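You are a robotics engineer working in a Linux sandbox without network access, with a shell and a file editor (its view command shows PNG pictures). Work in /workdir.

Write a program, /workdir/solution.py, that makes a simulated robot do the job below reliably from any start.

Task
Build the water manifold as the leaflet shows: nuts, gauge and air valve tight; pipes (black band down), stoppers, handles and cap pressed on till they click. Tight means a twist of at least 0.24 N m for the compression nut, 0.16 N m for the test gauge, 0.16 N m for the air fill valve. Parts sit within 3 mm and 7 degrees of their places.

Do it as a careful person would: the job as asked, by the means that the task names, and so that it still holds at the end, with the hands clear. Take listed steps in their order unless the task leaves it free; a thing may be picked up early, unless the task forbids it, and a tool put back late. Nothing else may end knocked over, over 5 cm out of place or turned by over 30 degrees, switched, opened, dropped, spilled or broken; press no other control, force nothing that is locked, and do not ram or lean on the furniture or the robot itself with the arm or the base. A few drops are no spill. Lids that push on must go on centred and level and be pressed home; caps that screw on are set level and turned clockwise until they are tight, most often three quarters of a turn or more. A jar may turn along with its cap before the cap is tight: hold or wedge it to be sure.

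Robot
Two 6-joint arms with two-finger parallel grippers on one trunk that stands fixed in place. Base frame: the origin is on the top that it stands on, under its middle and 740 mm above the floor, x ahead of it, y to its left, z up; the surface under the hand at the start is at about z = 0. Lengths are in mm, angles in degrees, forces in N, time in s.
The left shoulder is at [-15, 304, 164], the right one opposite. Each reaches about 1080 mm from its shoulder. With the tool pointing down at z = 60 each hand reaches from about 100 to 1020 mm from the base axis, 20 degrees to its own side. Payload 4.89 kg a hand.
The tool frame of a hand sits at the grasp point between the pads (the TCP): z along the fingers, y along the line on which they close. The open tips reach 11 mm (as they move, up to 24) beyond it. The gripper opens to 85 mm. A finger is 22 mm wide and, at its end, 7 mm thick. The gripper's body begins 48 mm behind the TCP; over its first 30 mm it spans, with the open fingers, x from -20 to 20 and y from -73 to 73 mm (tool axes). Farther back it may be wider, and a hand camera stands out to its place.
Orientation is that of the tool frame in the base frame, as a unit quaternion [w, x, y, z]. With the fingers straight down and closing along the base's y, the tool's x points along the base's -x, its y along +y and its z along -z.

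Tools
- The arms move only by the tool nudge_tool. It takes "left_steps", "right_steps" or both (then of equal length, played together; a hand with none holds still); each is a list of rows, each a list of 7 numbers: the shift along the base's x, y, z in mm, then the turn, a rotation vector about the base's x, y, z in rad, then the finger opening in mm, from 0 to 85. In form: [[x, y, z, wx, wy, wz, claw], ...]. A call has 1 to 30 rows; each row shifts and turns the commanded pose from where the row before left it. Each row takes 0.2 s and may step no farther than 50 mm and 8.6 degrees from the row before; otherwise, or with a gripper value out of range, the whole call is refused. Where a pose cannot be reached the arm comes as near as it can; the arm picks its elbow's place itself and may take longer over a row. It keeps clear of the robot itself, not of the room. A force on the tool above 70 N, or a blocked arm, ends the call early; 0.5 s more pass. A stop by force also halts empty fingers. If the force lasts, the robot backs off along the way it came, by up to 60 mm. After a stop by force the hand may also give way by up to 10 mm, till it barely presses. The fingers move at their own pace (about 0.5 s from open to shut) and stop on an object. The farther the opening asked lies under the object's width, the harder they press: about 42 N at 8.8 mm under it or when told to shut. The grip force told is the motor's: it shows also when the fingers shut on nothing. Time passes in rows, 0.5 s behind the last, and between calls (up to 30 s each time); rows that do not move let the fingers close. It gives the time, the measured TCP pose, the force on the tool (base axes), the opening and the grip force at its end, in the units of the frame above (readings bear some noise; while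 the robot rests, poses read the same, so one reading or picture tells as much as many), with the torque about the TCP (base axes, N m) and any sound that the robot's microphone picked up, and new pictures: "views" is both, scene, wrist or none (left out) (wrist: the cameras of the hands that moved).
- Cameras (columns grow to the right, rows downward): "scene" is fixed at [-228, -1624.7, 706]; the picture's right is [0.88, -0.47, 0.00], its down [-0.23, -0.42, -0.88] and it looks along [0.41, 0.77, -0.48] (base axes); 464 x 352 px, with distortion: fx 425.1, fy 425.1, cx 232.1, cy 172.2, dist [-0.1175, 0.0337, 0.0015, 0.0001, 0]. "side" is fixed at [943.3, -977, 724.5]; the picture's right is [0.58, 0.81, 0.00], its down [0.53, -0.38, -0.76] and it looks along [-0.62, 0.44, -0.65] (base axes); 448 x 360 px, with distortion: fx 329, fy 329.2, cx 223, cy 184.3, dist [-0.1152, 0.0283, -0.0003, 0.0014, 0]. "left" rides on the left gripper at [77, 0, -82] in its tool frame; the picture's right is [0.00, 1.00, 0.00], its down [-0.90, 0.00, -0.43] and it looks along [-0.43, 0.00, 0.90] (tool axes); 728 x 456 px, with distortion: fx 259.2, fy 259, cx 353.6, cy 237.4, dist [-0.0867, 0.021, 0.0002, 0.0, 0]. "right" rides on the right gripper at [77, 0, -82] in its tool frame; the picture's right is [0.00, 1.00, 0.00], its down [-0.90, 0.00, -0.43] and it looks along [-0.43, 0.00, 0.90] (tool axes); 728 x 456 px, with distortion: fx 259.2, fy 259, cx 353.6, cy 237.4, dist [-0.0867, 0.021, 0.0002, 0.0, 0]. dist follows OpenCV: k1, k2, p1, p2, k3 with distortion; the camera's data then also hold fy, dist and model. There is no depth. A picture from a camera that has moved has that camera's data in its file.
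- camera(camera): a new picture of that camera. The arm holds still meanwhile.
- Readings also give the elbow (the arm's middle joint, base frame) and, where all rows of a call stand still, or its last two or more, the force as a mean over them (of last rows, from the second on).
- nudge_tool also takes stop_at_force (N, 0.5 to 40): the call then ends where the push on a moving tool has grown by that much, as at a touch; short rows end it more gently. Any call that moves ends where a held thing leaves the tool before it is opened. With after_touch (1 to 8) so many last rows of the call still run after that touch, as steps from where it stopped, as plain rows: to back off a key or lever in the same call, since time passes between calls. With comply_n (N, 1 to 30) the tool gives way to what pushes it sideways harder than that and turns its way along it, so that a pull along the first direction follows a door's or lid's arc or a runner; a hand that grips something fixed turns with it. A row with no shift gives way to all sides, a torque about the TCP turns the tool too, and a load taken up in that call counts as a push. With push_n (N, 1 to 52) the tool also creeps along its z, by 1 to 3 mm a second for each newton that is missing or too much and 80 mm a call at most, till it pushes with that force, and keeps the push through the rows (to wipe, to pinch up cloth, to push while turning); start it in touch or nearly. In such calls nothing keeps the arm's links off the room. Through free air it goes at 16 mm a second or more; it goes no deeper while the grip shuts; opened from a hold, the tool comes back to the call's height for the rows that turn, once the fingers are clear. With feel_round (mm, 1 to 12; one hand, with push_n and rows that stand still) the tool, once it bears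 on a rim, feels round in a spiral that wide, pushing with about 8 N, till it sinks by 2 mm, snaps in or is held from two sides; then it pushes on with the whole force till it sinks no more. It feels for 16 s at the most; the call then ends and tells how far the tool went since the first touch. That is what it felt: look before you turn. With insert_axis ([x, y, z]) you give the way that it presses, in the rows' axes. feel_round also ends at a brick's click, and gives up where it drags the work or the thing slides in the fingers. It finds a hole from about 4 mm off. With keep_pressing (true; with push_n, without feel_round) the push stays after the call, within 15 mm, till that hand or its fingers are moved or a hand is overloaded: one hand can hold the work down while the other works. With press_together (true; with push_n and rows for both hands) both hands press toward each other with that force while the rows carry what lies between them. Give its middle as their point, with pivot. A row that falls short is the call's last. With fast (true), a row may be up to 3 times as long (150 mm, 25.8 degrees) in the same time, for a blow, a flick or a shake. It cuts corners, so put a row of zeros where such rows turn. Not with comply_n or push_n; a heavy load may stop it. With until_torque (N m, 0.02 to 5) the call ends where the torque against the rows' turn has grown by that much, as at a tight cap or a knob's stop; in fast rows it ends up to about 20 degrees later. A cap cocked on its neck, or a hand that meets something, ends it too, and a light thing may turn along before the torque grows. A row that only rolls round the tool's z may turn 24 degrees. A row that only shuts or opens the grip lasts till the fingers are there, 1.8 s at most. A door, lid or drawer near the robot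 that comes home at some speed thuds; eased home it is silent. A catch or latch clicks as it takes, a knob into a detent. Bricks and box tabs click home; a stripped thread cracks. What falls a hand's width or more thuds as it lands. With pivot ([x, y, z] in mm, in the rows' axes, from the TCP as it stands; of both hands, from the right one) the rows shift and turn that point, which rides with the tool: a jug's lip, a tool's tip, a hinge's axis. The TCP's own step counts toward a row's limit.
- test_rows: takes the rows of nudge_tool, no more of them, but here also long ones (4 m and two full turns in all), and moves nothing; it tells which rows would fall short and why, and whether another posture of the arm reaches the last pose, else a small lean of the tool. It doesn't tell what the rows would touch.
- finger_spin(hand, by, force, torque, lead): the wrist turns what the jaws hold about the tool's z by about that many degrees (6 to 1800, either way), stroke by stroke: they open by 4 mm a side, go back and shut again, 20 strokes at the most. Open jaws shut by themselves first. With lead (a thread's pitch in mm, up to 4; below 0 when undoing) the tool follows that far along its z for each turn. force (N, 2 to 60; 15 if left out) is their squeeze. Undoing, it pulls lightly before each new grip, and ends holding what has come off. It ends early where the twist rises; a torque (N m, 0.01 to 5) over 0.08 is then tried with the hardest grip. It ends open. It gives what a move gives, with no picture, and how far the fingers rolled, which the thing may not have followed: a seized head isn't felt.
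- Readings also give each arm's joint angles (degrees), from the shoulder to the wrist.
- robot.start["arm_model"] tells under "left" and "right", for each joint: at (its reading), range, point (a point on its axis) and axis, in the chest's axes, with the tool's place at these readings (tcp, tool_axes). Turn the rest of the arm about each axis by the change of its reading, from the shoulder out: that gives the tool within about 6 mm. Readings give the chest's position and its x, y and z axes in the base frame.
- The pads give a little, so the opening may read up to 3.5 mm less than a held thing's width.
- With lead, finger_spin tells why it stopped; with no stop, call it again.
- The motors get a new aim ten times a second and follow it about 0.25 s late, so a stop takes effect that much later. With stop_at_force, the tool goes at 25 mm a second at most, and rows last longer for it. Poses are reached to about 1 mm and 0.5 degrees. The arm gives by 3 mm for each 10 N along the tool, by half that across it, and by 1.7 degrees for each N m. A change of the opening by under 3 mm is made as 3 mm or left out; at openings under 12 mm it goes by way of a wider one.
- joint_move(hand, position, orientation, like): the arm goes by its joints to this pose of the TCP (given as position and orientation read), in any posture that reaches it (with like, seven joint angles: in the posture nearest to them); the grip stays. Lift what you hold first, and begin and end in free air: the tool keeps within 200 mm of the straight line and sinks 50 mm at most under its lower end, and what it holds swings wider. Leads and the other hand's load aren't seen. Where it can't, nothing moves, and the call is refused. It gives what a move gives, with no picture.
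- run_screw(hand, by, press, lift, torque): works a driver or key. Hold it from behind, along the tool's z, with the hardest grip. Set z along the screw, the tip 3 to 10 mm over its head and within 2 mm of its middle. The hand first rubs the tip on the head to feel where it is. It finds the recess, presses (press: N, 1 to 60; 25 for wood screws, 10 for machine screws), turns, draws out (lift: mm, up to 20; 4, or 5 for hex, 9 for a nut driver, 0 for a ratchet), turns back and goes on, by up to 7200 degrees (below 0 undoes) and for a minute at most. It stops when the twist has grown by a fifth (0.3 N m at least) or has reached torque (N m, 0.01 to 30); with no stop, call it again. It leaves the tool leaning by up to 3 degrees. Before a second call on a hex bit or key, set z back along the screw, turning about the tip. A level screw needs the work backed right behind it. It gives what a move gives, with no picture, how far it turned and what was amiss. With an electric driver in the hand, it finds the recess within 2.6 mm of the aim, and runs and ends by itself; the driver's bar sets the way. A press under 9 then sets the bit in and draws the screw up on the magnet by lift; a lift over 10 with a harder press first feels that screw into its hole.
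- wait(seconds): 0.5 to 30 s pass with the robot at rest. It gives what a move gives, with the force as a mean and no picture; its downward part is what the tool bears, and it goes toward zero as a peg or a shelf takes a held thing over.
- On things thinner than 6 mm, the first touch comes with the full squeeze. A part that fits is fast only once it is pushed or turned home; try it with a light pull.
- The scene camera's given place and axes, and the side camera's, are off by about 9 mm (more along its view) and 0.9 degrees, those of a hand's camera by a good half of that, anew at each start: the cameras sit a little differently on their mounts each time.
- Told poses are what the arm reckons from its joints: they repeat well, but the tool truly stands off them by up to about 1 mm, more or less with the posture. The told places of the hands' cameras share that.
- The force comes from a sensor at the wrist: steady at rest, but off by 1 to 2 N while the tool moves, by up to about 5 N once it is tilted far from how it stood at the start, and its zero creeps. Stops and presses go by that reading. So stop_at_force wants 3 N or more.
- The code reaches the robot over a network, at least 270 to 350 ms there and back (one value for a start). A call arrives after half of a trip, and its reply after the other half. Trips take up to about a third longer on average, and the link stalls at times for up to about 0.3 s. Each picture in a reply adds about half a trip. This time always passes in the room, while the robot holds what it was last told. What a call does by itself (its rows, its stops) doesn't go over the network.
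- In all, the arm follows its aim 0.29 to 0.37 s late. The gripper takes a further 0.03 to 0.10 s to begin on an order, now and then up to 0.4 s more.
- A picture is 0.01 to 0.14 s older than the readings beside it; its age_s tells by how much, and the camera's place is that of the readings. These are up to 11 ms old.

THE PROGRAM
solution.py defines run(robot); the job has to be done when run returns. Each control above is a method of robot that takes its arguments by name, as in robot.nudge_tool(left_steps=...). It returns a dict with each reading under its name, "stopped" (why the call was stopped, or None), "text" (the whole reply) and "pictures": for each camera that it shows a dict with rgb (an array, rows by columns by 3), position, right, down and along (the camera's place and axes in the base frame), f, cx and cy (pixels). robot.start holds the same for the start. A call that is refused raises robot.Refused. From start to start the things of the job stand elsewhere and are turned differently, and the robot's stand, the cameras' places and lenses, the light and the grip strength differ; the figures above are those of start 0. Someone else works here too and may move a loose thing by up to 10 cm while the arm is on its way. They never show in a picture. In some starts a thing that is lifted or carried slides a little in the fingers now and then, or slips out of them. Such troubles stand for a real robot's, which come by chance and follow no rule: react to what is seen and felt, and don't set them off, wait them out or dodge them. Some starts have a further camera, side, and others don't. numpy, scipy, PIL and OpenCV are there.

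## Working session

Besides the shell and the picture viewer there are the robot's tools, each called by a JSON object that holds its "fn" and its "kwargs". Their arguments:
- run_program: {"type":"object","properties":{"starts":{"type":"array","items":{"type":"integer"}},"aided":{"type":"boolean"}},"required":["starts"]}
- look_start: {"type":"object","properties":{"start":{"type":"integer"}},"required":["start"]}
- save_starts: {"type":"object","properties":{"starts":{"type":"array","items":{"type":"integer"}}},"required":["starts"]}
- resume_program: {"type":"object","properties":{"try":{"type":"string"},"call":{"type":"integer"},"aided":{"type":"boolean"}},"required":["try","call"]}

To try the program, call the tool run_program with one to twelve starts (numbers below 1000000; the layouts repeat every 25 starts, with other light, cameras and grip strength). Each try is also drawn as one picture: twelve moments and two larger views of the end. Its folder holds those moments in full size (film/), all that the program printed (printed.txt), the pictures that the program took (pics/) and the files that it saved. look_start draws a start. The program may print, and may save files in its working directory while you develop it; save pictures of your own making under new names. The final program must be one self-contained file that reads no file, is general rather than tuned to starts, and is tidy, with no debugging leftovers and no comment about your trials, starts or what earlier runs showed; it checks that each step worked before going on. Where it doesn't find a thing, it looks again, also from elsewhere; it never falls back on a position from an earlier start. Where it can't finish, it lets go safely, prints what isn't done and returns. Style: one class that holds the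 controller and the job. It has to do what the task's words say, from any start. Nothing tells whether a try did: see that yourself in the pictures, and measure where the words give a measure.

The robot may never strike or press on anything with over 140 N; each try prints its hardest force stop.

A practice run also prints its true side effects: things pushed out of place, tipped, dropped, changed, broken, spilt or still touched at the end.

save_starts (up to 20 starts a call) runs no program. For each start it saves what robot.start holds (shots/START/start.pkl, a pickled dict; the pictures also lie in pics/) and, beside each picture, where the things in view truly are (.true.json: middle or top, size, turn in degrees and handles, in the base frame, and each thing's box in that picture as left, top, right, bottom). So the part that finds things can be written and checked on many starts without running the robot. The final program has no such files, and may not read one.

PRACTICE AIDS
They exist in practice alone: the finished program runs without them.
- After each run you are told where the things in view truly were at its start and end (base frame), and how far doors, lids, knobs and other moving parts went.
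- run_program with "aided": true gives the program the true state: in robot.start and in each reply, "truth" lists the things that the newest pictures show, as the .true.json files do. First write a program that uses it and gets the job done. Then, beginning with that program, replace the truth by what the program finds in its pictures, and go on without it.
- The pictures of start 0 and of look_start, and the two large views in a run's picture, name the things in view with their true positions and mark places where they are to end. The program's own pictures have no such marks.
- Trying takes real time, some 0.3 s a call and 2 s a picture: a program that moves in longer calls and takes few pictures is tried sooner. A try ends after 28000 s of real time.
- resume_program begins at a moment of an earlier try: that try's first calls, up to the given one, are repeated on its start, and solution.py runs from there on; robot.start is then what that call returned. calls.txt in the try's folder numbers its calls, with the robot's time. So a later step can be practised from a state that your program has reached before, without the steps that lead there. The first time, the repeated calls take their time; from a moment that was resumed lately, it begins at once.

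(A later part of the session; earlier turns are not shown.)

View /workdir/tmp/s442.png

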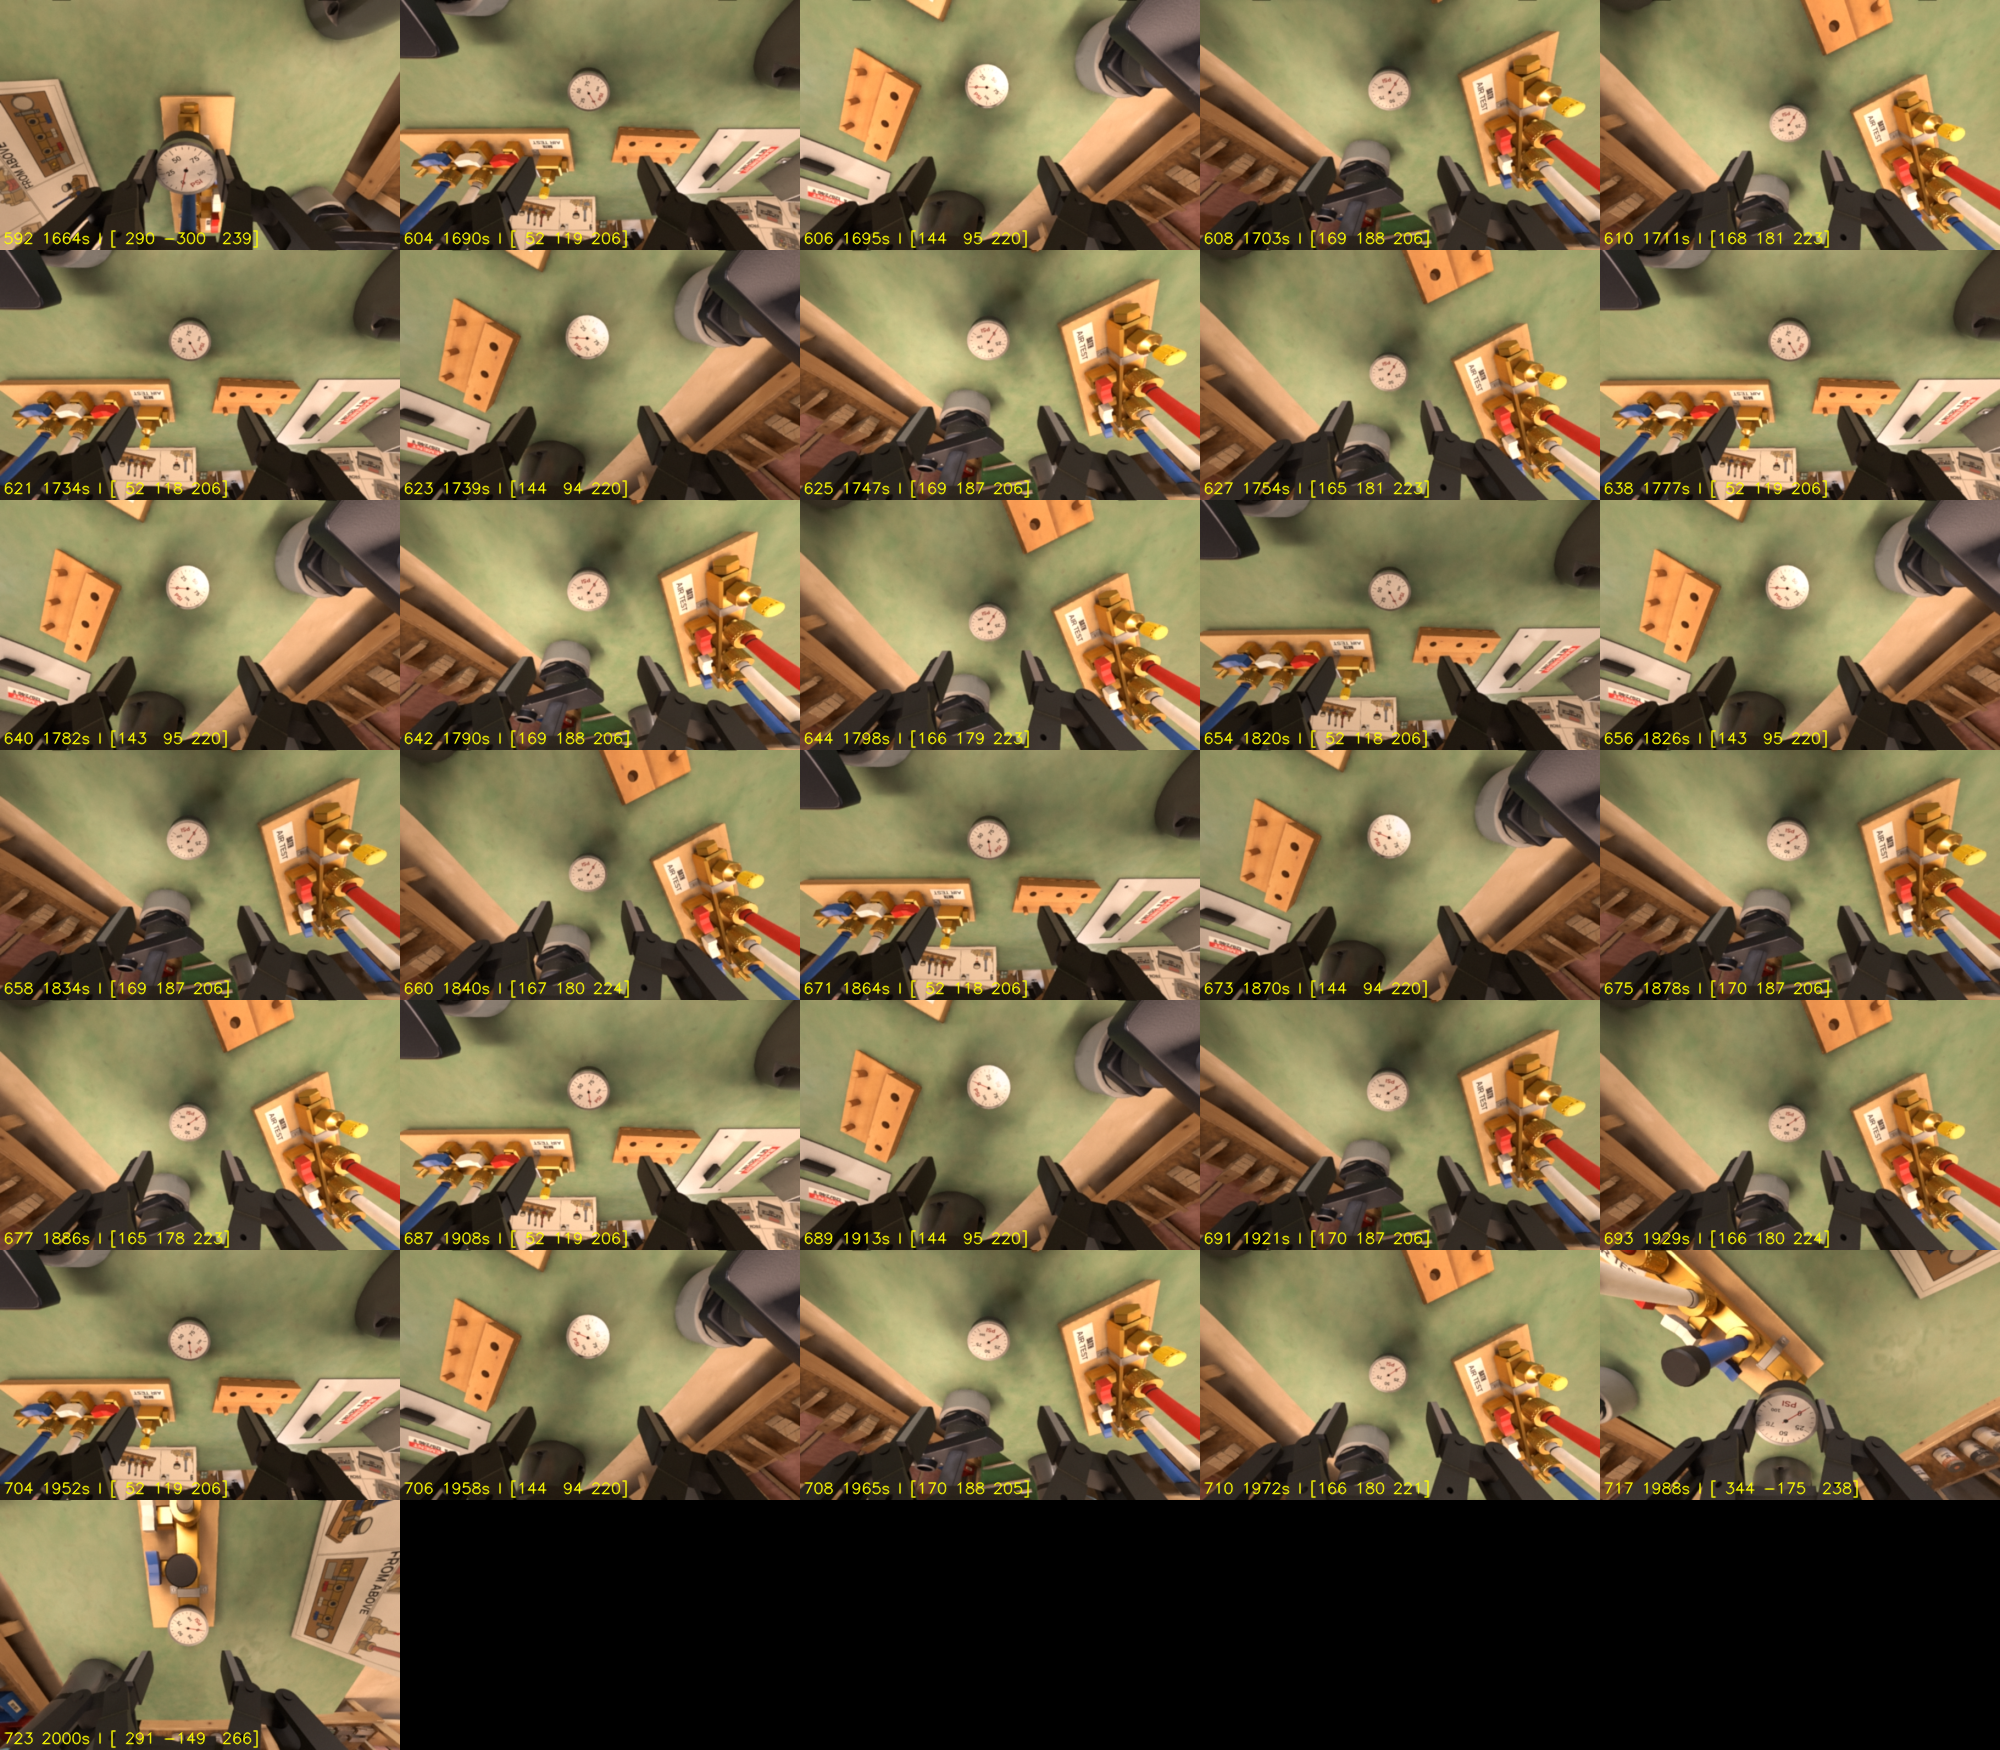

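View /workdir/tmp/s438.png

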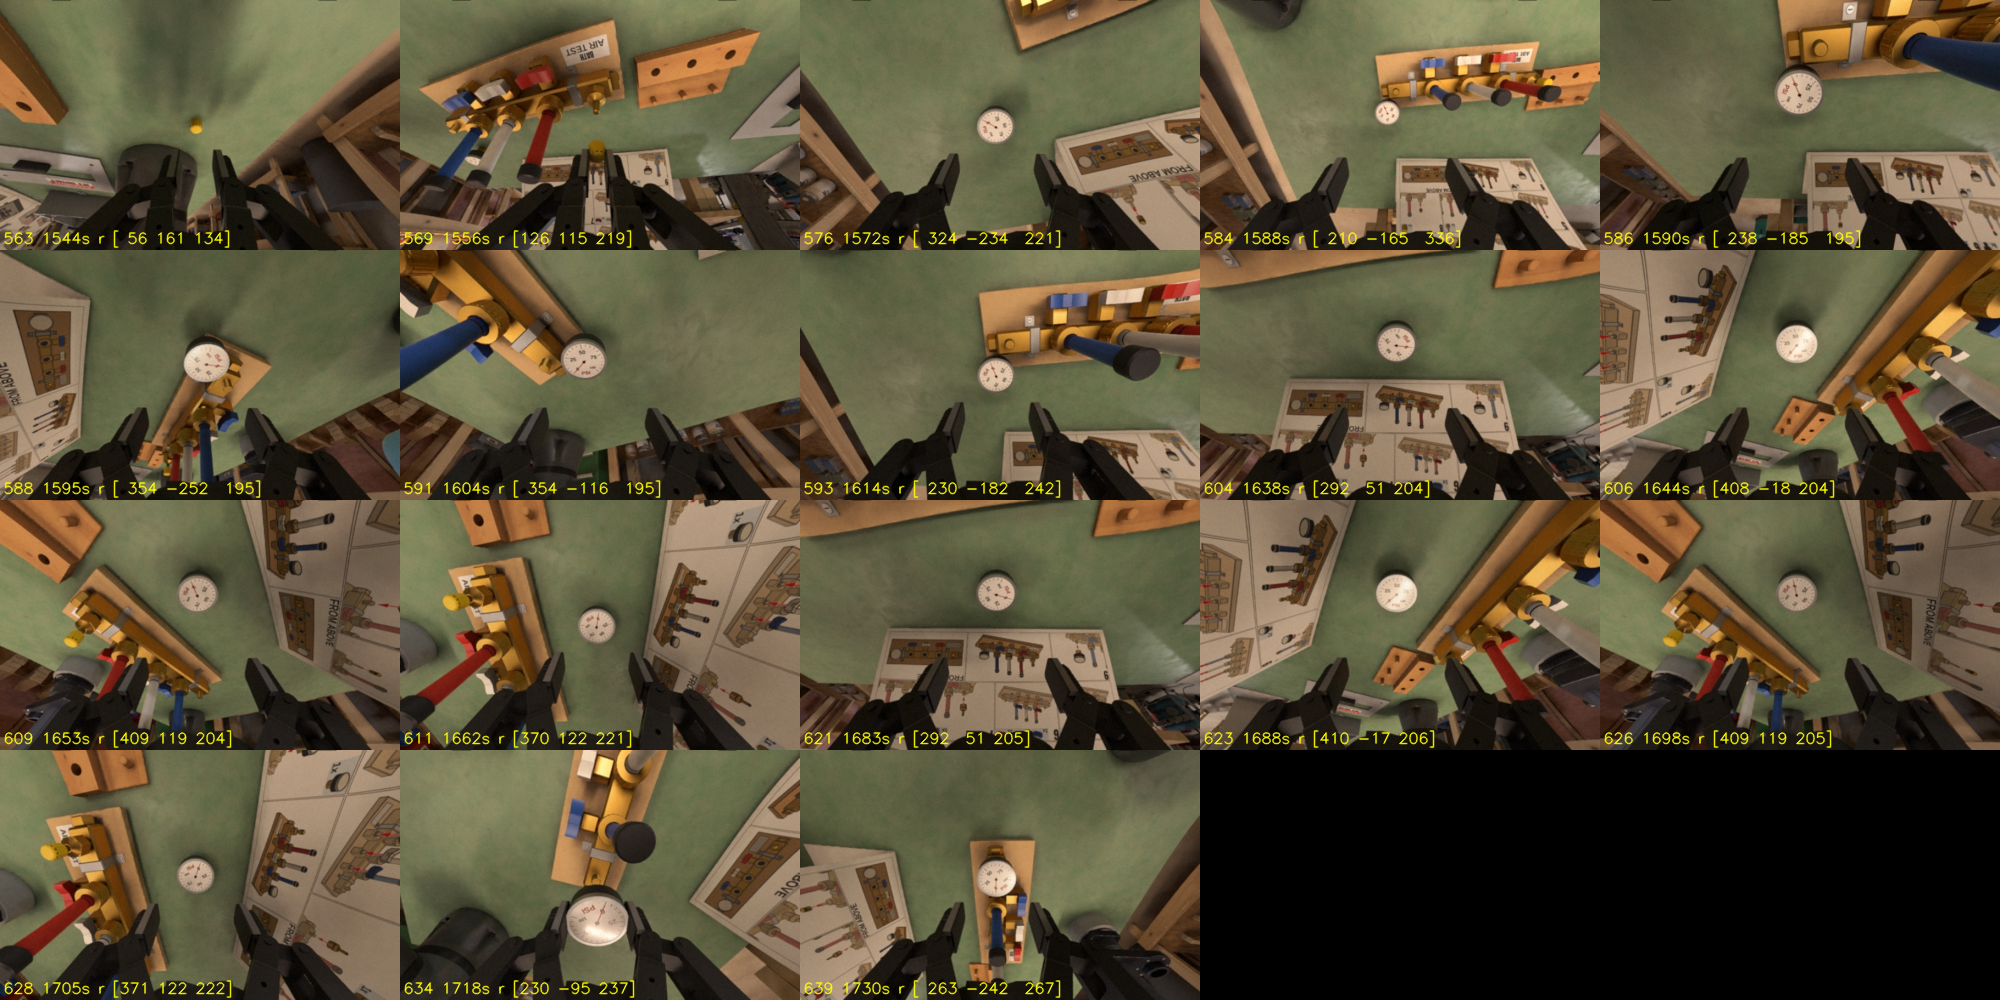

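```bash
cd /workdir; sed -n 160,272p src/p1.py; sed -n 606,750p src/p1.py; sed -n 612,645p src/p2.py
```

```text
            for outline in (hub, wing, wing * [-1, 1])]


MANIFOLD = shape(manifold_solids())
LABEL, END_PLUGS = [box(-161, -95, -48, -19, 18, 19)], [box(-165, 165, 2, 23, 24, 45)]
RACK_BOXES = [(-75, 75, -20, 80, 0, 8), (-75, 75, 40, 80, 8, 26)]
RACK_PEGS, RACK_TOP = (-50, 0, 50), 8
RACK = shape([box(*limits) for limits in RACK_BOXES])
RACK_HOLES = [cylinder(9, 26, 26.5, (x, 60)) for x in RACK_PEGS]
EASEL_LEAN = pose(attitude=turn("y", 30))
EASEL = shape([apply(EASEL_LEAN, box(-2, 10, -225, 225, 0, 310)), box(0, 170, -225, 225, 0, 2)])

# Each part stands on its origin with z up, as it is mounted.
#   tones: its colours     radius, height: its bulk     side: height of its axis when it lies
#   width: what the fingers close on, least and most     opening: the gap that passes over it
#   standing: height of the fingertips over its foot     lying: their place along its axis
KINDS = {
    "pipe": Record(model=shape([cylinder(7.5, 0, 90), cylinder(5.7, 90, 90.1)]),
                   tones=tuple(OUTLETS), radius=7.5, height=90, side=7.5,
                   width=(15, 15), opening=35, standing=21, lying=36),
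    "ring": Record(model=shape([cylinder(10.7, 0, 9.4), cylinder(8.9, -0.1, 9.5)]),
                   tones=("copper",), radius=10.7, height=9.4, side=10.3,
                   width=(20, 21.5), opening=34, standing=2, lying=5),
    "nut": Record(model=shape([cylinder(16.7, 0, 21.7), cylinder(8.9, 21.7, 21.8)]),
                  tones=("brass", "copper"), radius=17, height=21.7, side=15.7,
                  width=(31.3, 34), opening=47, standing=6, lying=14),
    "stopper": Record(model=shape([layers((circle(3.5), 0), (circle(5), 1.5), (circle(5), 14)),
                                   cylinder(10.1, 14, 27)]),
                      tones=("black",), radius=10.3, height=27, side=10.1,
                      width=(20, 21.5), opening=34, standing=15, lying=20.5),
    "handle": Record(model=shape(handle_solids()),
                     tones=tuple(OUTLETS), radius=21, height=19.3, side=7,
                     width=(42, 42), opening=55, standing=10, lying=14),
    "valve": Record(model=shape([layers((circle(13.3, 6, 30), 0), (circle(13.3, 6, 30), 16.8)),
                                 layers((circle(10), 16.8), (circle(3.1), 20)), cylinder(3.1, 20, 41.3)]),
                    tones=("brass", "copper"), radius=13.4, height=41.3, side=11.7,
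                    width=(23.2, 27), opening=40, standing=4, lying=14),
    "cap": Record(model=shape([cylinder(7.5, 0, 14.2)]),
                  tones=("brass",), radius=7.5, height=14.2, side=7.5,
                  width=(14, 15.5), opening=29, standing=4, lying=11),
    "gauge": Record(model=shape([cylinder(12.5, 0, 21.5), cylinder(25.4, 21.5, 37.5),
                                 cylinder(25.9, 37.5, 43.3), cylinder(23.1, 43.3, 43.4)]),
                    tones=("white", "black"), radius=26, height=43.4, side=25.9,
                    width=(49.5, 52), opening=68, standing=25, lying=33),
}
RESTS = {"pipe": ("lying", "standing"), "ring": ("standing", "lying"),
         "stopper": ("lying", "inverted"), "valve": ("lying", "standing"),
         "handle": ("lying", "standing", "inverted")}
ENDS_ALIKE = ("pipe", "ring", "nut", "cap")


def rests(kind):
    """The ways in which a kind of part rests, the usual one first."""
    return RESTS.get(kind, ("standing", "lying", "inverted"))


def resting(kind, rest, x, y, yaw):
    """The pose of a part that rests on the table with its middle over x, y."""
    spec = KINDS[kind]
    if rest == "lying":
        return pose([x, y, spec.side], yaw, turn("x", 90)) @ pose([0, 0, -spec.height / 2])
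    if rest == "inverted":
        return pose([x, y, spec.height], yaw, turn("x", 180))
    return pose([x, y, 0], yaw)


def rest_of(frame):
    return ("inverted", "lying", "standing")[int(np.round(frame[2, 2])) + 1]


def upended(kind, frame):
    return frame @ pose(KINDS[kind].height * UP, 0, turn("y", 180))


def make_part(kind, tone, frame, score=1.3, racked=False):
    """score tells how well the part fitted the picture, range from how far that was taken.

    A part is sure once it is known how it lies, and examined if pictures from several sides tell that.
    A stray leans on something, lies on something, or is otherwise out of reach of the usual grasps."""
    return Record(kind=kind, tone=tone, pose=frame, score=score, range=300.0,
                  racked=racked, sure=racked, examined=False, stray=False, home=False)


def revise(part, found):
    """Takes over a better sighting; a part whose ends look alike stays the way round that it was."""
    agreement = part.pose[:3, 2] @ found.pose[:3, 2] * (part.kind == found.kind)
    if found.kind in ENDS_ALIKE and agreement < -0.7:
        found.pose, agreement = upended(found.kind, found.pose), -agreement
    vars(part).update(vars(found), sure=part.sure and agreement > 0.7)


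def doubt(part):
    return part.range * (1.6 - part.score) ** 2


def middle(part):
    return apply(part.pose, [0, 0, KINDS[part.kind].height / 2])


def corners_of(kind, frame):
    return apply(frame, np.vstack(KINDS[kind].model.solids))


def part_blocks(kind, frame):
    if kind == "handle":
        return [block(frame, -21, 21, -7, 7, 0, 19.3)]
    if kind == "valve":
        return [post(frame, 13.4, 0, 19), post(frame, 3.5, 0, 41.3)]
    return [post(frame, KINDS[kind].radius, 0, KINDS[kind].height)]


# ---------------------------------------------------------------- the gripper



def colour_clues(view, kind, tones, hidden, boards):
    """1 where a patch outside the hidden area may be such a part, -1 on mat and wood, else 0."""
    dark = ("black" in tones) & (view.tone[..., 2] < -0.5)
    if {"white", "black"} & set(tones):
        tones = ("white", "black")
    wood = np.min([norm(view.tone[..., :2] - hue, axis=2) for hue in ([0.33, -0.08], [0.43, -0.18])], 0) < 0.11
    ground = (view.mat | wood & grown(board_heights(view, boards) > 0, 4)) & ~dark
    coloured = (np.isin(tone_names(view.tone), tones) | dark) & ~ground
    if kind == "ring":
        coloured = binary_fill_holes(coloured)
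    coloured = binary_opening(coloured & ~hidden, np.ones((3, 3)))
    labels, _, _, areas = patches(view, coloured)
    coloured &= areas[labels] < 4 * KINDS[kind].radius * KINDS[kind].height + 2500
    return (coloured - 1.0 * ~grown(coloured | ~ground, 1)).astype(np.float32)


def coloured_places(view, clues, kind):
    """Places of the patches that are near and large enough to be a part of this kind."""
    _, places, distances, areas = patches(view, clues > 0)
    return places[1:][((distances < 520) & (areas > 0.4 * KINDS[kind].radius * KINDS[kind].height))[1:]]


def buried(points, boards):
    """Which points lie in the table or in one of the boards."""
    inside = points[..., 2] < -2
    for board in boards:
        inside |= (abs(apply(inv(board.frame), points)) < board.half - 2).all(-1)
    return inside


def board_heights(view, boards):
    """The height of the board that each pixel shows; it may hide what lies lower."""
    return np.max([(board.frame[2, 3] + board.half[2])
                   * silhouette(view, [box(-1, 1, -1, 1, -1, 1) * board.half], board.frame) for board in boards], 0)


def covering_poses(views, clues, kind, place, boards, chance):
    """Poses near a place in which a part covers much of its colour in all pictures, found by a random climb."""
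    centre = KINDS[kind].height / 2 * UP
    skin = np.vstack(KINDS[kind].model.skins)
    skin = 0.85 * (chance.permutation(skin)[:90] - centre)
    blurred = [np.dstack([cv2.GaussianBlur(layer, (0, 0), 1.2), board_heights(view, boards)])
               for view, layer in zip(views, clues)]

    def shown(view, layer, points):
        values, seen = sample(view, layer, project(view, points))
        return values[..., 0] * (seen & ((values[..., 0] > 0) | (values[..., 1] < points[..., 2] + 1)))

    def merits(places, turns, greed):
        """greed is the weight that is given to a large outline."""
        offsets = skin @ np.swapaxes(turns, -1, -2)
        points, total = places[..., None, :] + offsets, 0
        sunk = buried(points, boards)
        for view, layer in zip(views, blurred):
            sight = (place - view.eye[:3, 3]) / norm(place - view.eye[:3, 3])
            across = offsets @ np.linalg.svd(sight[None])[2][1:].T
            across -= across.mean(-2, keepdims=True)
            area = np.linalg.det(np.swapaxes(across, -1, -2) @ across) ** (greed / 2)
            total += area * (shown(view, layer, points) - 2 * sunk).mean(-1)
        return total

    places = place * [1, 1, 0] + chance.uniform([-55, -55, 3], [55, 55, 90], (100000, 3))
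    votes = sum(shown(view, layer, places) for view, layer in zip(views, blurred)) - 9 * buried(places, boards)
    places = chance.choice(places[np.argsort(-votes)[:int(KINDS[kind].height * 6)]], 2500)
    turns = Rotation.random(len(places), chance).as_matrix()
    best = np.concatenate([np.argsort(-merits(places, turns, greed))[:16] for greed in (0, 1)])
    places, turns = places[best], turns[best]
    for spread in np.geomspace(1, 0.06, 16):
        steps = chance.normal(0, spread, (32, 20, 6)) * np.linspace(0, 1, 20)[:, None] ** 0.5
        places = places[:, None] + steps[..., :3] * (3 + KINDS[kind].height / 12)
        swings = Rotation.from_rotvec(0.5 * steps[..., 3:].reshape(-1, 3)).as_matrix()
        turns = swings.reshape(32, 20, 3, 3) @ turns[:, None]
        best = np.arange(32), merits(places, turns, np.linspace(0, 1, 32)[:, None]).argmax(1)
        places, turns = places[best], turns[best]
    return [pose(spot - attitude @ centre, 0, attitude) for spot, attitude in zip(places, turns)]


def locate(views, clues, kind, place, boards, chance):
    """The part of this kind that the pictures show near a place, resting on the mat or not; or None."""
    spec, centre = KINDS[kind], pose(KINDS[kind].height / 2 * UP)
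    screens = [board_heights(view, boards) * (layer < 1) for view, layer in zip(views, clues)]

    def cover(frame):
        gain = area = 0
        for view, layer, screen in zip(views, clues, screens):
            drawn = silhouette(view, spec.model.solids, frame)
            shown = drawn & ~view.robot & (screen < (frame @ centre)[2, 3])
            gain += layer[shown].sum() - (layer[grown(drawn, 3) & ~drawn] > 0).sum()
            area += (shown.sum() + (drawn & ~view.robot).sum()) / 2
        return gain / max(area, 100)

    tried, fits, widths = [], [(0.0, None)], (4, 3, 2, 1.5, 1.2)
    for guess in sorted(covering_poses(views, clues, kind, place, boards, chance), key=cover, reverse=True):
        axis = guess[:3, 2]
        if len(tried) == 5 or any(max(axis @ other, -axis @ other * (kind in ENDS_ALIKE)) > 0.9 for other in tried):
            continue
        tried.append(axis)
        middle_frame = guess @ centre
        values, quality = fit(views, spec.model, lambda trial, _: middle_frame @ twist(trial) @ inv(centre),
                              (2, 2, 2, 8, 8, 8), widths, 1.2)
        options = [(True, middle_frame @ twist(values) @ inv(centre), quality)]
        for rest in rests(kind) if middle_frame[2, 3] < max(spec.side, spec.height / 2) + 6 else ():
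            yaw = heading(axis) + 90 if rest == "lying" else heading(guess[:, 0])
            frame = resting(kind, rest, *middle_frame[:2, 3], yaw)
            frame, quality = fit_on_table(views, spec.model, frame, (3, 3, 15), widths, 1.2, middle_frame[:3, 3])
            options.append((False, frame, quality))
        for stray, frame, quality in options:
            share = cover(frame)
            sunk = buried(corners_of(kind, frame), boards).mean() > 0.1
            if min(share, quality) > 0.27 and share + quality > 1.05 and not sunk:
                part = make_part(kind, None, frame, 0.7 * share + 0.7 * quality)
                part.stray = stray
                fits.append((part.score - 0.07 * stray, part))
    return max(fits, key=lambda found: found[0])[1]


def upside_down(views, part):
    """Whether the foot is at the other end of a pipe, told by its band, or of a nut or cap, by their bore."""
    def shade(outline, z):
        pixels = project(view, apply(frame, layers((outline, z))))
        return np.median(cv2.remap(view.image, pixels[None].astype(np.float32), None, cv2.INTER_LINEAR).mean(2))

    evidence = 0.6 * part.pose[2, 2] * (part.kind == "pipe")
    for view in views:
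        for sign, frame in ((1, part.pose), (-1, upended(part.kind, part.pose))):
            eye = apply(inv(frame), view.eye[:3, 3])
            facing = -eye[2] / norm(eye)
            if part.kind == "pipe":
                flank = circle(7.5)[circle(1) @ eye[:2] > 0.6 * norm(eye[:2])]
                shades = np.array([shade(flank, z) for z in np.arange(12, 27, 0.5)])
                evidence += sign * (np.minimum(shades[:-10], shades[10:]) - shades[5:-5]).max()
            elif facing > 0.25:
                rim, bore = (14.8, 11) if part.kind == "nut" else (5.5, 1.5)
                evidence += sign * facing * (shade(circle(rim), 0) - shade(circle(bore), 0) - 0.17)
    return evidence < 0


# ---------------------------------------------------------------- the table from above

CELL = 5.0
TABLE = np.stack(np.meshgrid(np.arange(-250, 900, CELL), np.arange(-1300, 1000, CELL), [0.0],
                             indexing="ij"), -1)[:, :, 0]

                self.loose.append(found)
            elif not near[0].racked and (doubt(found) < 1.5 * doubt(near[0]) or near[0] is target):
                revise(near[0], found)
        self.chart(view)

    def clues(self, view, site):
        """Where a picture shows the colour of a site's part on something that is not known."""
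        hidden = self.fixtures(view, boards=False)
        if {"white", "black"} & set(tones_for(site)):
            hidden |= grown(silhouette(view, LABEL, self.manifold), 2)
        if self.rack is not None:
            hidden |= grown(silhouette(view, RACK_HOLES, self.rack), 2)
        for part in self.loose:
            if part.sure:
                hidden |= grown(silhouette(view, KINDS[part.kind].model.solids, part.pose), 2)
        return colour_clues(view, site.kind, tones_for(site), hidden, self.boards())

    def examine(self, site, place):
        """Looks at a place from three sides for a site's part, however it lies; tells whether one is there."""
        views = []
        for yaw in (0, 120, 240):
            view = self.look_at(place, 200, yaw, -20, farther=(275,))
            if view:
                self.notice(view)
                views.append(view)
        clues = [self.clues(view, site) for view in views]
        part = len(views) > 1 and locate(views, clues, site.kind, place, self.boards(), self.chance)
        if part:
            if part.kind in ("pipe", "nut", "cap") and upside_down(views, part):
                part.pose = upended(part.kind, part.pose)
            part.tone, part.range, part.sure, part.examined = tones_for(site)[0], 100.0, True, True
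            self.loose = [other for other in self.loose if other.sure or gap_to(middle(other), part) > 4] + [part]
        return bool(part)
```

```bash
cd /workdir; sed -n 38,98p src/p2.py; sed -n 742,895p src/p2.py; sed -n 494,540p src/p2.py
```

```text
# ---------------------------------------------------------------- grasps and places

def pinch(centre, height, tilt, width, tall=False):
    """The tool pose that takes what stands at centre, with its lowest corner at height.

    A low thing is taken near that corner, a tall one nearer the middle of the pads."""
    low = -1.0 if tilt >= 0 else 1.0
    upright = 1 - abs(tilt) / 45
    inset = 11 * (max(0, np.cos(np.radians(2 * tilt))) if tall else upright * abs(upright))
    corner = np.array([centre[0] - low * inset, centre[1], height])
    return pose(corner - down(tilt) @ [low * 11, 0, tip(width)], 0, down(tilt))


def grasps(part, cramped):
    """Groups of tool poses that all hold the part alike, each with its cost.

    Where it is cramped, the fingers open less and may take the part with their edges."""
    spec, rest, groups = KINDS[part.kind], rest_of(part.pose), []
    if rest == "lying":
        centre, height = apply(part.pose, spec.lying * UP), max(1.8, spec.side - 10)
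        yaw = heading(part.pose[:, 2])
        ways = [([yaw], spec.width, centre), ([yaw + 180], spec.width, centre)]
        if spec.height < 42:
            ways += [([yaw - 90, yaw + 90], (spec.height, spec.height), middle(part))]
    else:
        centre, yaw = middle(part), heading(part.pose[:, 0])
        height = part.pose[2, 3] + spec.standing if rest == "standing" else np.clip(spec.height - 20, 1.8, 7)
        ways = [(np.arange(0, 360, 15), spec.width, centre)]
        if part.kind == "handle":
            ways = [([yaw - 90, yaw + 90], spec.width, centre), ([yaw, yaw + 180], (14, 14), centre)]
    for yaws, width, centre in ways:
        proper = width == spec.width
        opening = round(width[1] + 6) if cramped else spec.opening if proper else round(width[1] + 14)
        for tilt, aside in [(tilt, 0) for tilt in GRASP_TILTS] + [(2, -6), (2, 8)] * bool(cramped):
            tools = spun(shifted(pinch(centre, height, tilt, width[0]), [aside, 0, 0]), centre, yaws)
            groups.append(Record(tools=tools, width=width, proper=proper, opening=opening,
                                 cost=abs(tilt) / 18 + max(0, -tilt) / 60 + abs(aside) / 3 + 3 * (not proper)))
    return groups


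def rough_grasps(part):
    """Groups of grasps across or along the axis of a part in any pose; they only serve to move it."""
    spec, corners, groups = KINDS[part.kind], corners_of(part.kind, part.pose), []
    upright = abs(part.pose[2, 2]) > 0.9
    yaw = heading(part.pose[:, 0 if upright else 2])
    ways = [([yaw, yaw + 180], spec.lying), ([yaw - 90, yaw + 90], spec.height / 2)]
    if upright and part.kind != "handle":
        ways = [(np.arange(0, 360, 30), spec.lying)]
    for (yaws, along), slide in product(ways, (0, 22, -22, 40) if part.kind == "pipe" else (0,)):
        width = max(np.ptp(apply(pose(yaw=-yaw), corners)[:, 1]) for yaw in yaws)
        askew = abs(width - np.array([2 * spec.radius, 2 * spec.side, spec.height])).min()
        centre = apply(part.pose, (along + slide) * UP)
        lowest = max(corners[:, 2].min() + 1.8, centre[2] - 10)
        heights = np.linspace(lowest, max(lowest, centre[2] - 1.7), 3) if width < 62 else ()
        for height, tilt, aside in product(heights, (2, 22, -22, 45, -45), (0, 5, -5, 9, -9)):
            tools = spun(shifted(pinch(centre, height, tilt, min(width, 20)), [aside, 0, 0]), centre, yaws)
            cost = (askew + height - lowest + abs(aside)) / 3 + abs(tilt) / 18 + abs(slide) / 25
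            groups.append(Record(tools=tools, width=(5, width + 3), opening=round(width + 7), cost=cost))
    return groups


        return [(costs[k], tools[k]) for k in np.argsort(costs) if room[k] > need]

    def standoff(self, part):
        return 90 if part.kind in ("pipe", "gauge") else 60

    def lift(self, part):
        return (60 if part.racked else 25) * UP

    def headroom(self, kind):
        """How far the fingers rise to be clear of a part that they have let go."""
        return 78 if kind == "pipe" else 45

    def ways_off(self, part, tools):
        """Poses on the way to each grasp and on the way up from it."""
        away = [backed(tools, self.standoff(part) * share) for share in (0.2, 0.4, 0.7, 1)]
        return away + [shifted(tools, self.lift(part) * share) for share in (0.5, 1)]

    def picks(self, arm, part, group):
        return self.rated(arm, group.tools, lambda tools: self.ways_off(part, tools), group.opening, [part],
                          1.2 if self.cramped else SNUG)

    def entry_poses(self, site, hold):
        """The tool poses that set the held part upright on the mouth of its place."""
        upright = pose(attitude=down(tilt_for(hold)))
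        mouth = apply(self.manifold, [site.x, site.y, site.entry])
        tool = shifted(upright, mouth - (upright @ hold)[:3, 3])
        if site.kind == "handle":
            return spun(tool, mouth, heading(self.manifold[:, 0]) - heading((tool @ hold)[:, 0]) + np.array([0, 180]))
        return spun(tool, mouth, heading(self.manifold[:, 0]) + np.arange(0, 360, 15))

    def placings(self, arm, site, hold, need=SNUG):
        tilt, depth = tilt_for(hold), site.entry - site.seat
        if abs(hold[1, 2]) > 0.1 or abs(tilt) > 58:
            return []
        own_pipe = [other.part for other in self.sites if other.x == site.x and other.kind == "pipe"]
        ignore = own_pipe if site.kind in ("ring", "nut") else ()
        heights = np.linspace(-depth, self.headroom(site.kind), 7)
        rated = self.rated(arm, self.entry_poses(site, hold), lambda tools: [shifted(tools, z * UP) for z in heights],
                           round(KINDS[site.kind].width[1] + 7), ignore, need)
        return [(cost + abs(tilt) / 25 + max(0, -tilt) / 90, tool) for cost, tool in rated]

    def switching(self, arm):
        return 0 if arm is self.arm else 2.5 if arm.calibrated else 4

    def direct_plan(self, parts, site, known):
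        """The best way to take one of the parts and bring it straight to its place, or None."""
        options = [(group.cost + self.switching(arm), arm, part, group)
                   for part in parts for group in grasps(part, self.cramped) if group.proper for arm in self.arms]
        best = None
        for cost, arm, part, group in sorted(options, key=lambda option: option[0]):
            if best and cost >= best.cost - 0.5:
                break
            hold = inv(group.tools[0]) @ part.pose
            key = (arm.name, *hold[:3, 2:].round(1).ravel())
            if key not in known:
                known[key] = self.placings(arm, site, hold)
            picks = known[key] and self.picks(arm, part, group)
            if picks and (not best or cost + picks[0][0] + known[key][0][0] < best.cost):
                best = Record(cost=cost + picks[0][0] + known[key][0][0], arm=arm, part=part, group=group,
                              tool=picks[0][1], rest=None)
        return best

    def open_spots(self, part):
        """Places on the bare mat with much room, near the manifold and handy for an arm."""
        free = self.bare | (self.unknown > 60)
        free[free] = block_distance(TABLE[free][:, None], np.zeros(1), self.obstacles([part]) + MAST_FOOT) > 3
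        room = CELL * distance_transform_edt(free)
        awkward = np.min([abs(norm(TABLE[..., :2] - arm.base[:2], axis=2) - 520) for arm in self.arms], 0)
        merit = np.minimum(room, 100) - 0.06 * norm(TABLE - self.manifold[:3, 3], axis=2) - 0.05 * awkward
        merit[(room < 38) | (awkward > 200) | (TABLE[..., 0] < 130)] = -np.inf
        spots = []
        while len(spots) < 8 and np.isfinite(merit.max()):
            spots.append(TABLE[np.unravel_index(merit.argmax(), merit.shape)])
            merit[norm(TABLE - spots[-1], axis=2) < 90] = -np.inf
        return spots

    def put_downs(self, arm, part, hold, opening, spots):
        """(cost, tool, pose of the part) for setting it down as it was taken or more upright."""
        spec, options, rise = KINDS[part.kind], [], self.headroom(part.kind) * UP
        taken = part.pose @ inv(hold)
        leans = (tilt_for(hold) + np.arange(0, 360, 90) + 180) % 360 - 180
        if abs(hold[1, 2]) > 0.7:
            leans = [np.degrees(np.arctan2(taken[2, 0], -taken[2, 2]))]
        for lean in leans:
            tool = pose(attitude=down(lean))
            frame = tool @ hold
            rest = rest_of(frame)
            if abs(lean) > 58 or not (part.stray or (rest in rests(part.kind) and frame[2, 2] > part.pose[2, 2] - 0.5)):
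                continue
            tool[2, 3] = -corners_of(part.kind, frame)[:, 2].min()
            drop = max(0, 1 - apply(tool, box(-11, 11, 0, 0, 0, tip(spec.width[0])))[:, 2].min())
            if drop > (10 if rest == "lying" or part.stray else 3):
                continue
            centre = apply(tool @ hold, spec.height / 2 * UP) * [1, 1, 0]
            for order, spot in enumerate(spots):
                tools = spun(shifted(tool, spot - centre + drop * UP), spot, np.arange(0, 360, 20))
                options += [(cost + order / 3 - 3 * frame[2, 2], tool, shifted(tool @ hold, -drop * UP))
                            for cost, tool in self.rated(arm, tools, lambda tools: [shifted(tools, rise)],
                                                         opening, [part])]
        return sorted(options, key=lambda option: option[0])

    def staging_plan(self, parts, site, known, stages):
        """A way to set a part down elsewhere, so that it gets to its place after so many such stages."""
        options = [(group.cost + self.switching(arm), arm, part, group)
                   for part in parts for group in grasps(part, self.cramped) for arm in self.arms]
        spots, tried = self.open_spots(parts[0]), set()
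        for _, arm, part, group in sorted(options, key=lambda option: option[0]):
            for _, pick in self.picks(arm, part, group)[:1]:
                for _, _, frame in self.put_downs(arm, part, inv(pick) @ part.pose, group.opening, spots):
                    staged, rest = make_part(part.kind, part.tone, frame), rest_of(frame)
                    direction = frame[:2, 2] if rest == "lying" else frame[:2, 0] * (part.kind == "handle")
                    key = (rest, *middle(staged).round(-1), *(2 * direction).round())
                    if key in tried or (rest == "lying" and sum(old[0] == rest for old in tried) >= 36 / stages ** 2):
                        continue
                    tried.add(key)
                    everything = self.loose
                    self.forget(part)
                    onward = self.plan([staged], site, known, stages - 1)
                    self.loose = everything
                    if onward and onward.cost < 11:
                        return Record(cost=onward.cost, arm=arm, part=part, group=group, tool=pick, rest=frame)
        return None

    def clearing_plan(self, part):
        """A way to take a part anyhow and set it down in the open, or None."""
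        spots, options = self.open_spots(part), []
        for group in sorted(rough_grasps(part), key=lambda group: group.cost):
            if len(options) < 20:
                options += [(group.cost + self.switching(arm) + cost, arm, group, tool)
                            for arm in self.arms for cost, tool in self.picks(arm, part, group)[:1]]
        stray, part.stray = part.stray, True
        for cost, arm, group, tool in sorted(options, key=lambda option: option[0]):
            for _, _, frame in self.put_downs(arm, part, inv(tool) @ part.pose, group.opening, spots):
                part.examined = part.sure = True
                return Record(cost=cost, arm=arm, part=part, group=group, tool=tool, rest=frame)
        part.stray = stray
        return None

    def plan(self, parts, site, known, stages):
        if stages:
            return self.staging_plan(parts, site, known, stages)
        return self.direct_plan(parts, site, known)

    def best_plan(self, site):
        """The plan with the fewest stages that isn't awkward."""
        parts, known, awkward = self.candidates(site), {}, None
        for stages in range(3):
            plan = self.plan(parts, site, known, stages)
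            if plan and plan.cost < 13:
                return plan
            awkward = awkward or plan
        return awkward

    def crowding(self, frame):

    def place_easel(self):
        score, found = find_easel(self.bare, self.seen, self.manifold[:3, 3])
        if score > 0.4:
            self.easel = found
            self.outline_unknown()

    def calibrate(self):
        """Finds how the hand's camera truly sits, from pictures of the manifold from all round."""
        arm, model, marks = self.arm, self.manifold_model(), box(-150, 150, -57, 57, 0, 60)
        spread = np.array([10, 10, 3, 4, 4, 4, 0.6, 0.6, 0.6])
        over = 40 + 60 * bool(self.mounted())

        def place(values, view):
            return view.told @ inv(twist(values[3:])) @ inv(view.told) @ slid(self.manifold, values[:3])

        def misses(values):
            return np.concatenate([values / spread] + [
                (apply(place(values, view), marks) - apply(frame, marks)).ravel() for view, frame in sights])

        for attempt in range(3):
            sights = []
            for x, distance, yaw, tilt in ((0, 270, 0, 20), (40, 220, 90, 0), (0, 240, 180, 0), (-40, 220, -90, 10)):
                view = self.look_at(apply(self.manifold, [x, 0, over]), distance, yaw + 20 * attempt, tilt)
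                if view:
                    self.chart(view)
                    guess = settle(view, model, self.manifold)[1]
                    values, quality = fit([view], model, lambda trial, _: guess @ twist(trial),
                                          (5, 5, 5, 1, 1, 1), (8, 6, 4, 3, 2, 1.5), 5)
                    if quality > 0.45:
                        sights.append((view, guess @ twist(values)))
            if len(sights) > 2:
                views = [view for view, _ in sights]
                values, quality = fit(views, model, place, spread, (4, 3, 2, 1.5, 1.5), 4,
                                      least_squares(misses, np.zeros(9)).x)
                if quality > 0.45:
                    self.manifold = slid(self.manifold, values[:3])
                    arm.mount, arm.calibrated = twist(values[3:]), True
                    return self.correct(views)
        raise RuntimeError(f"the {arm.name} camera can't be measured against the manifold")

    def correct(self, views):
        for view in views:
            view.eye = view.told @ self.arm.mount
            mask_robot(view, 5)
        return views
```

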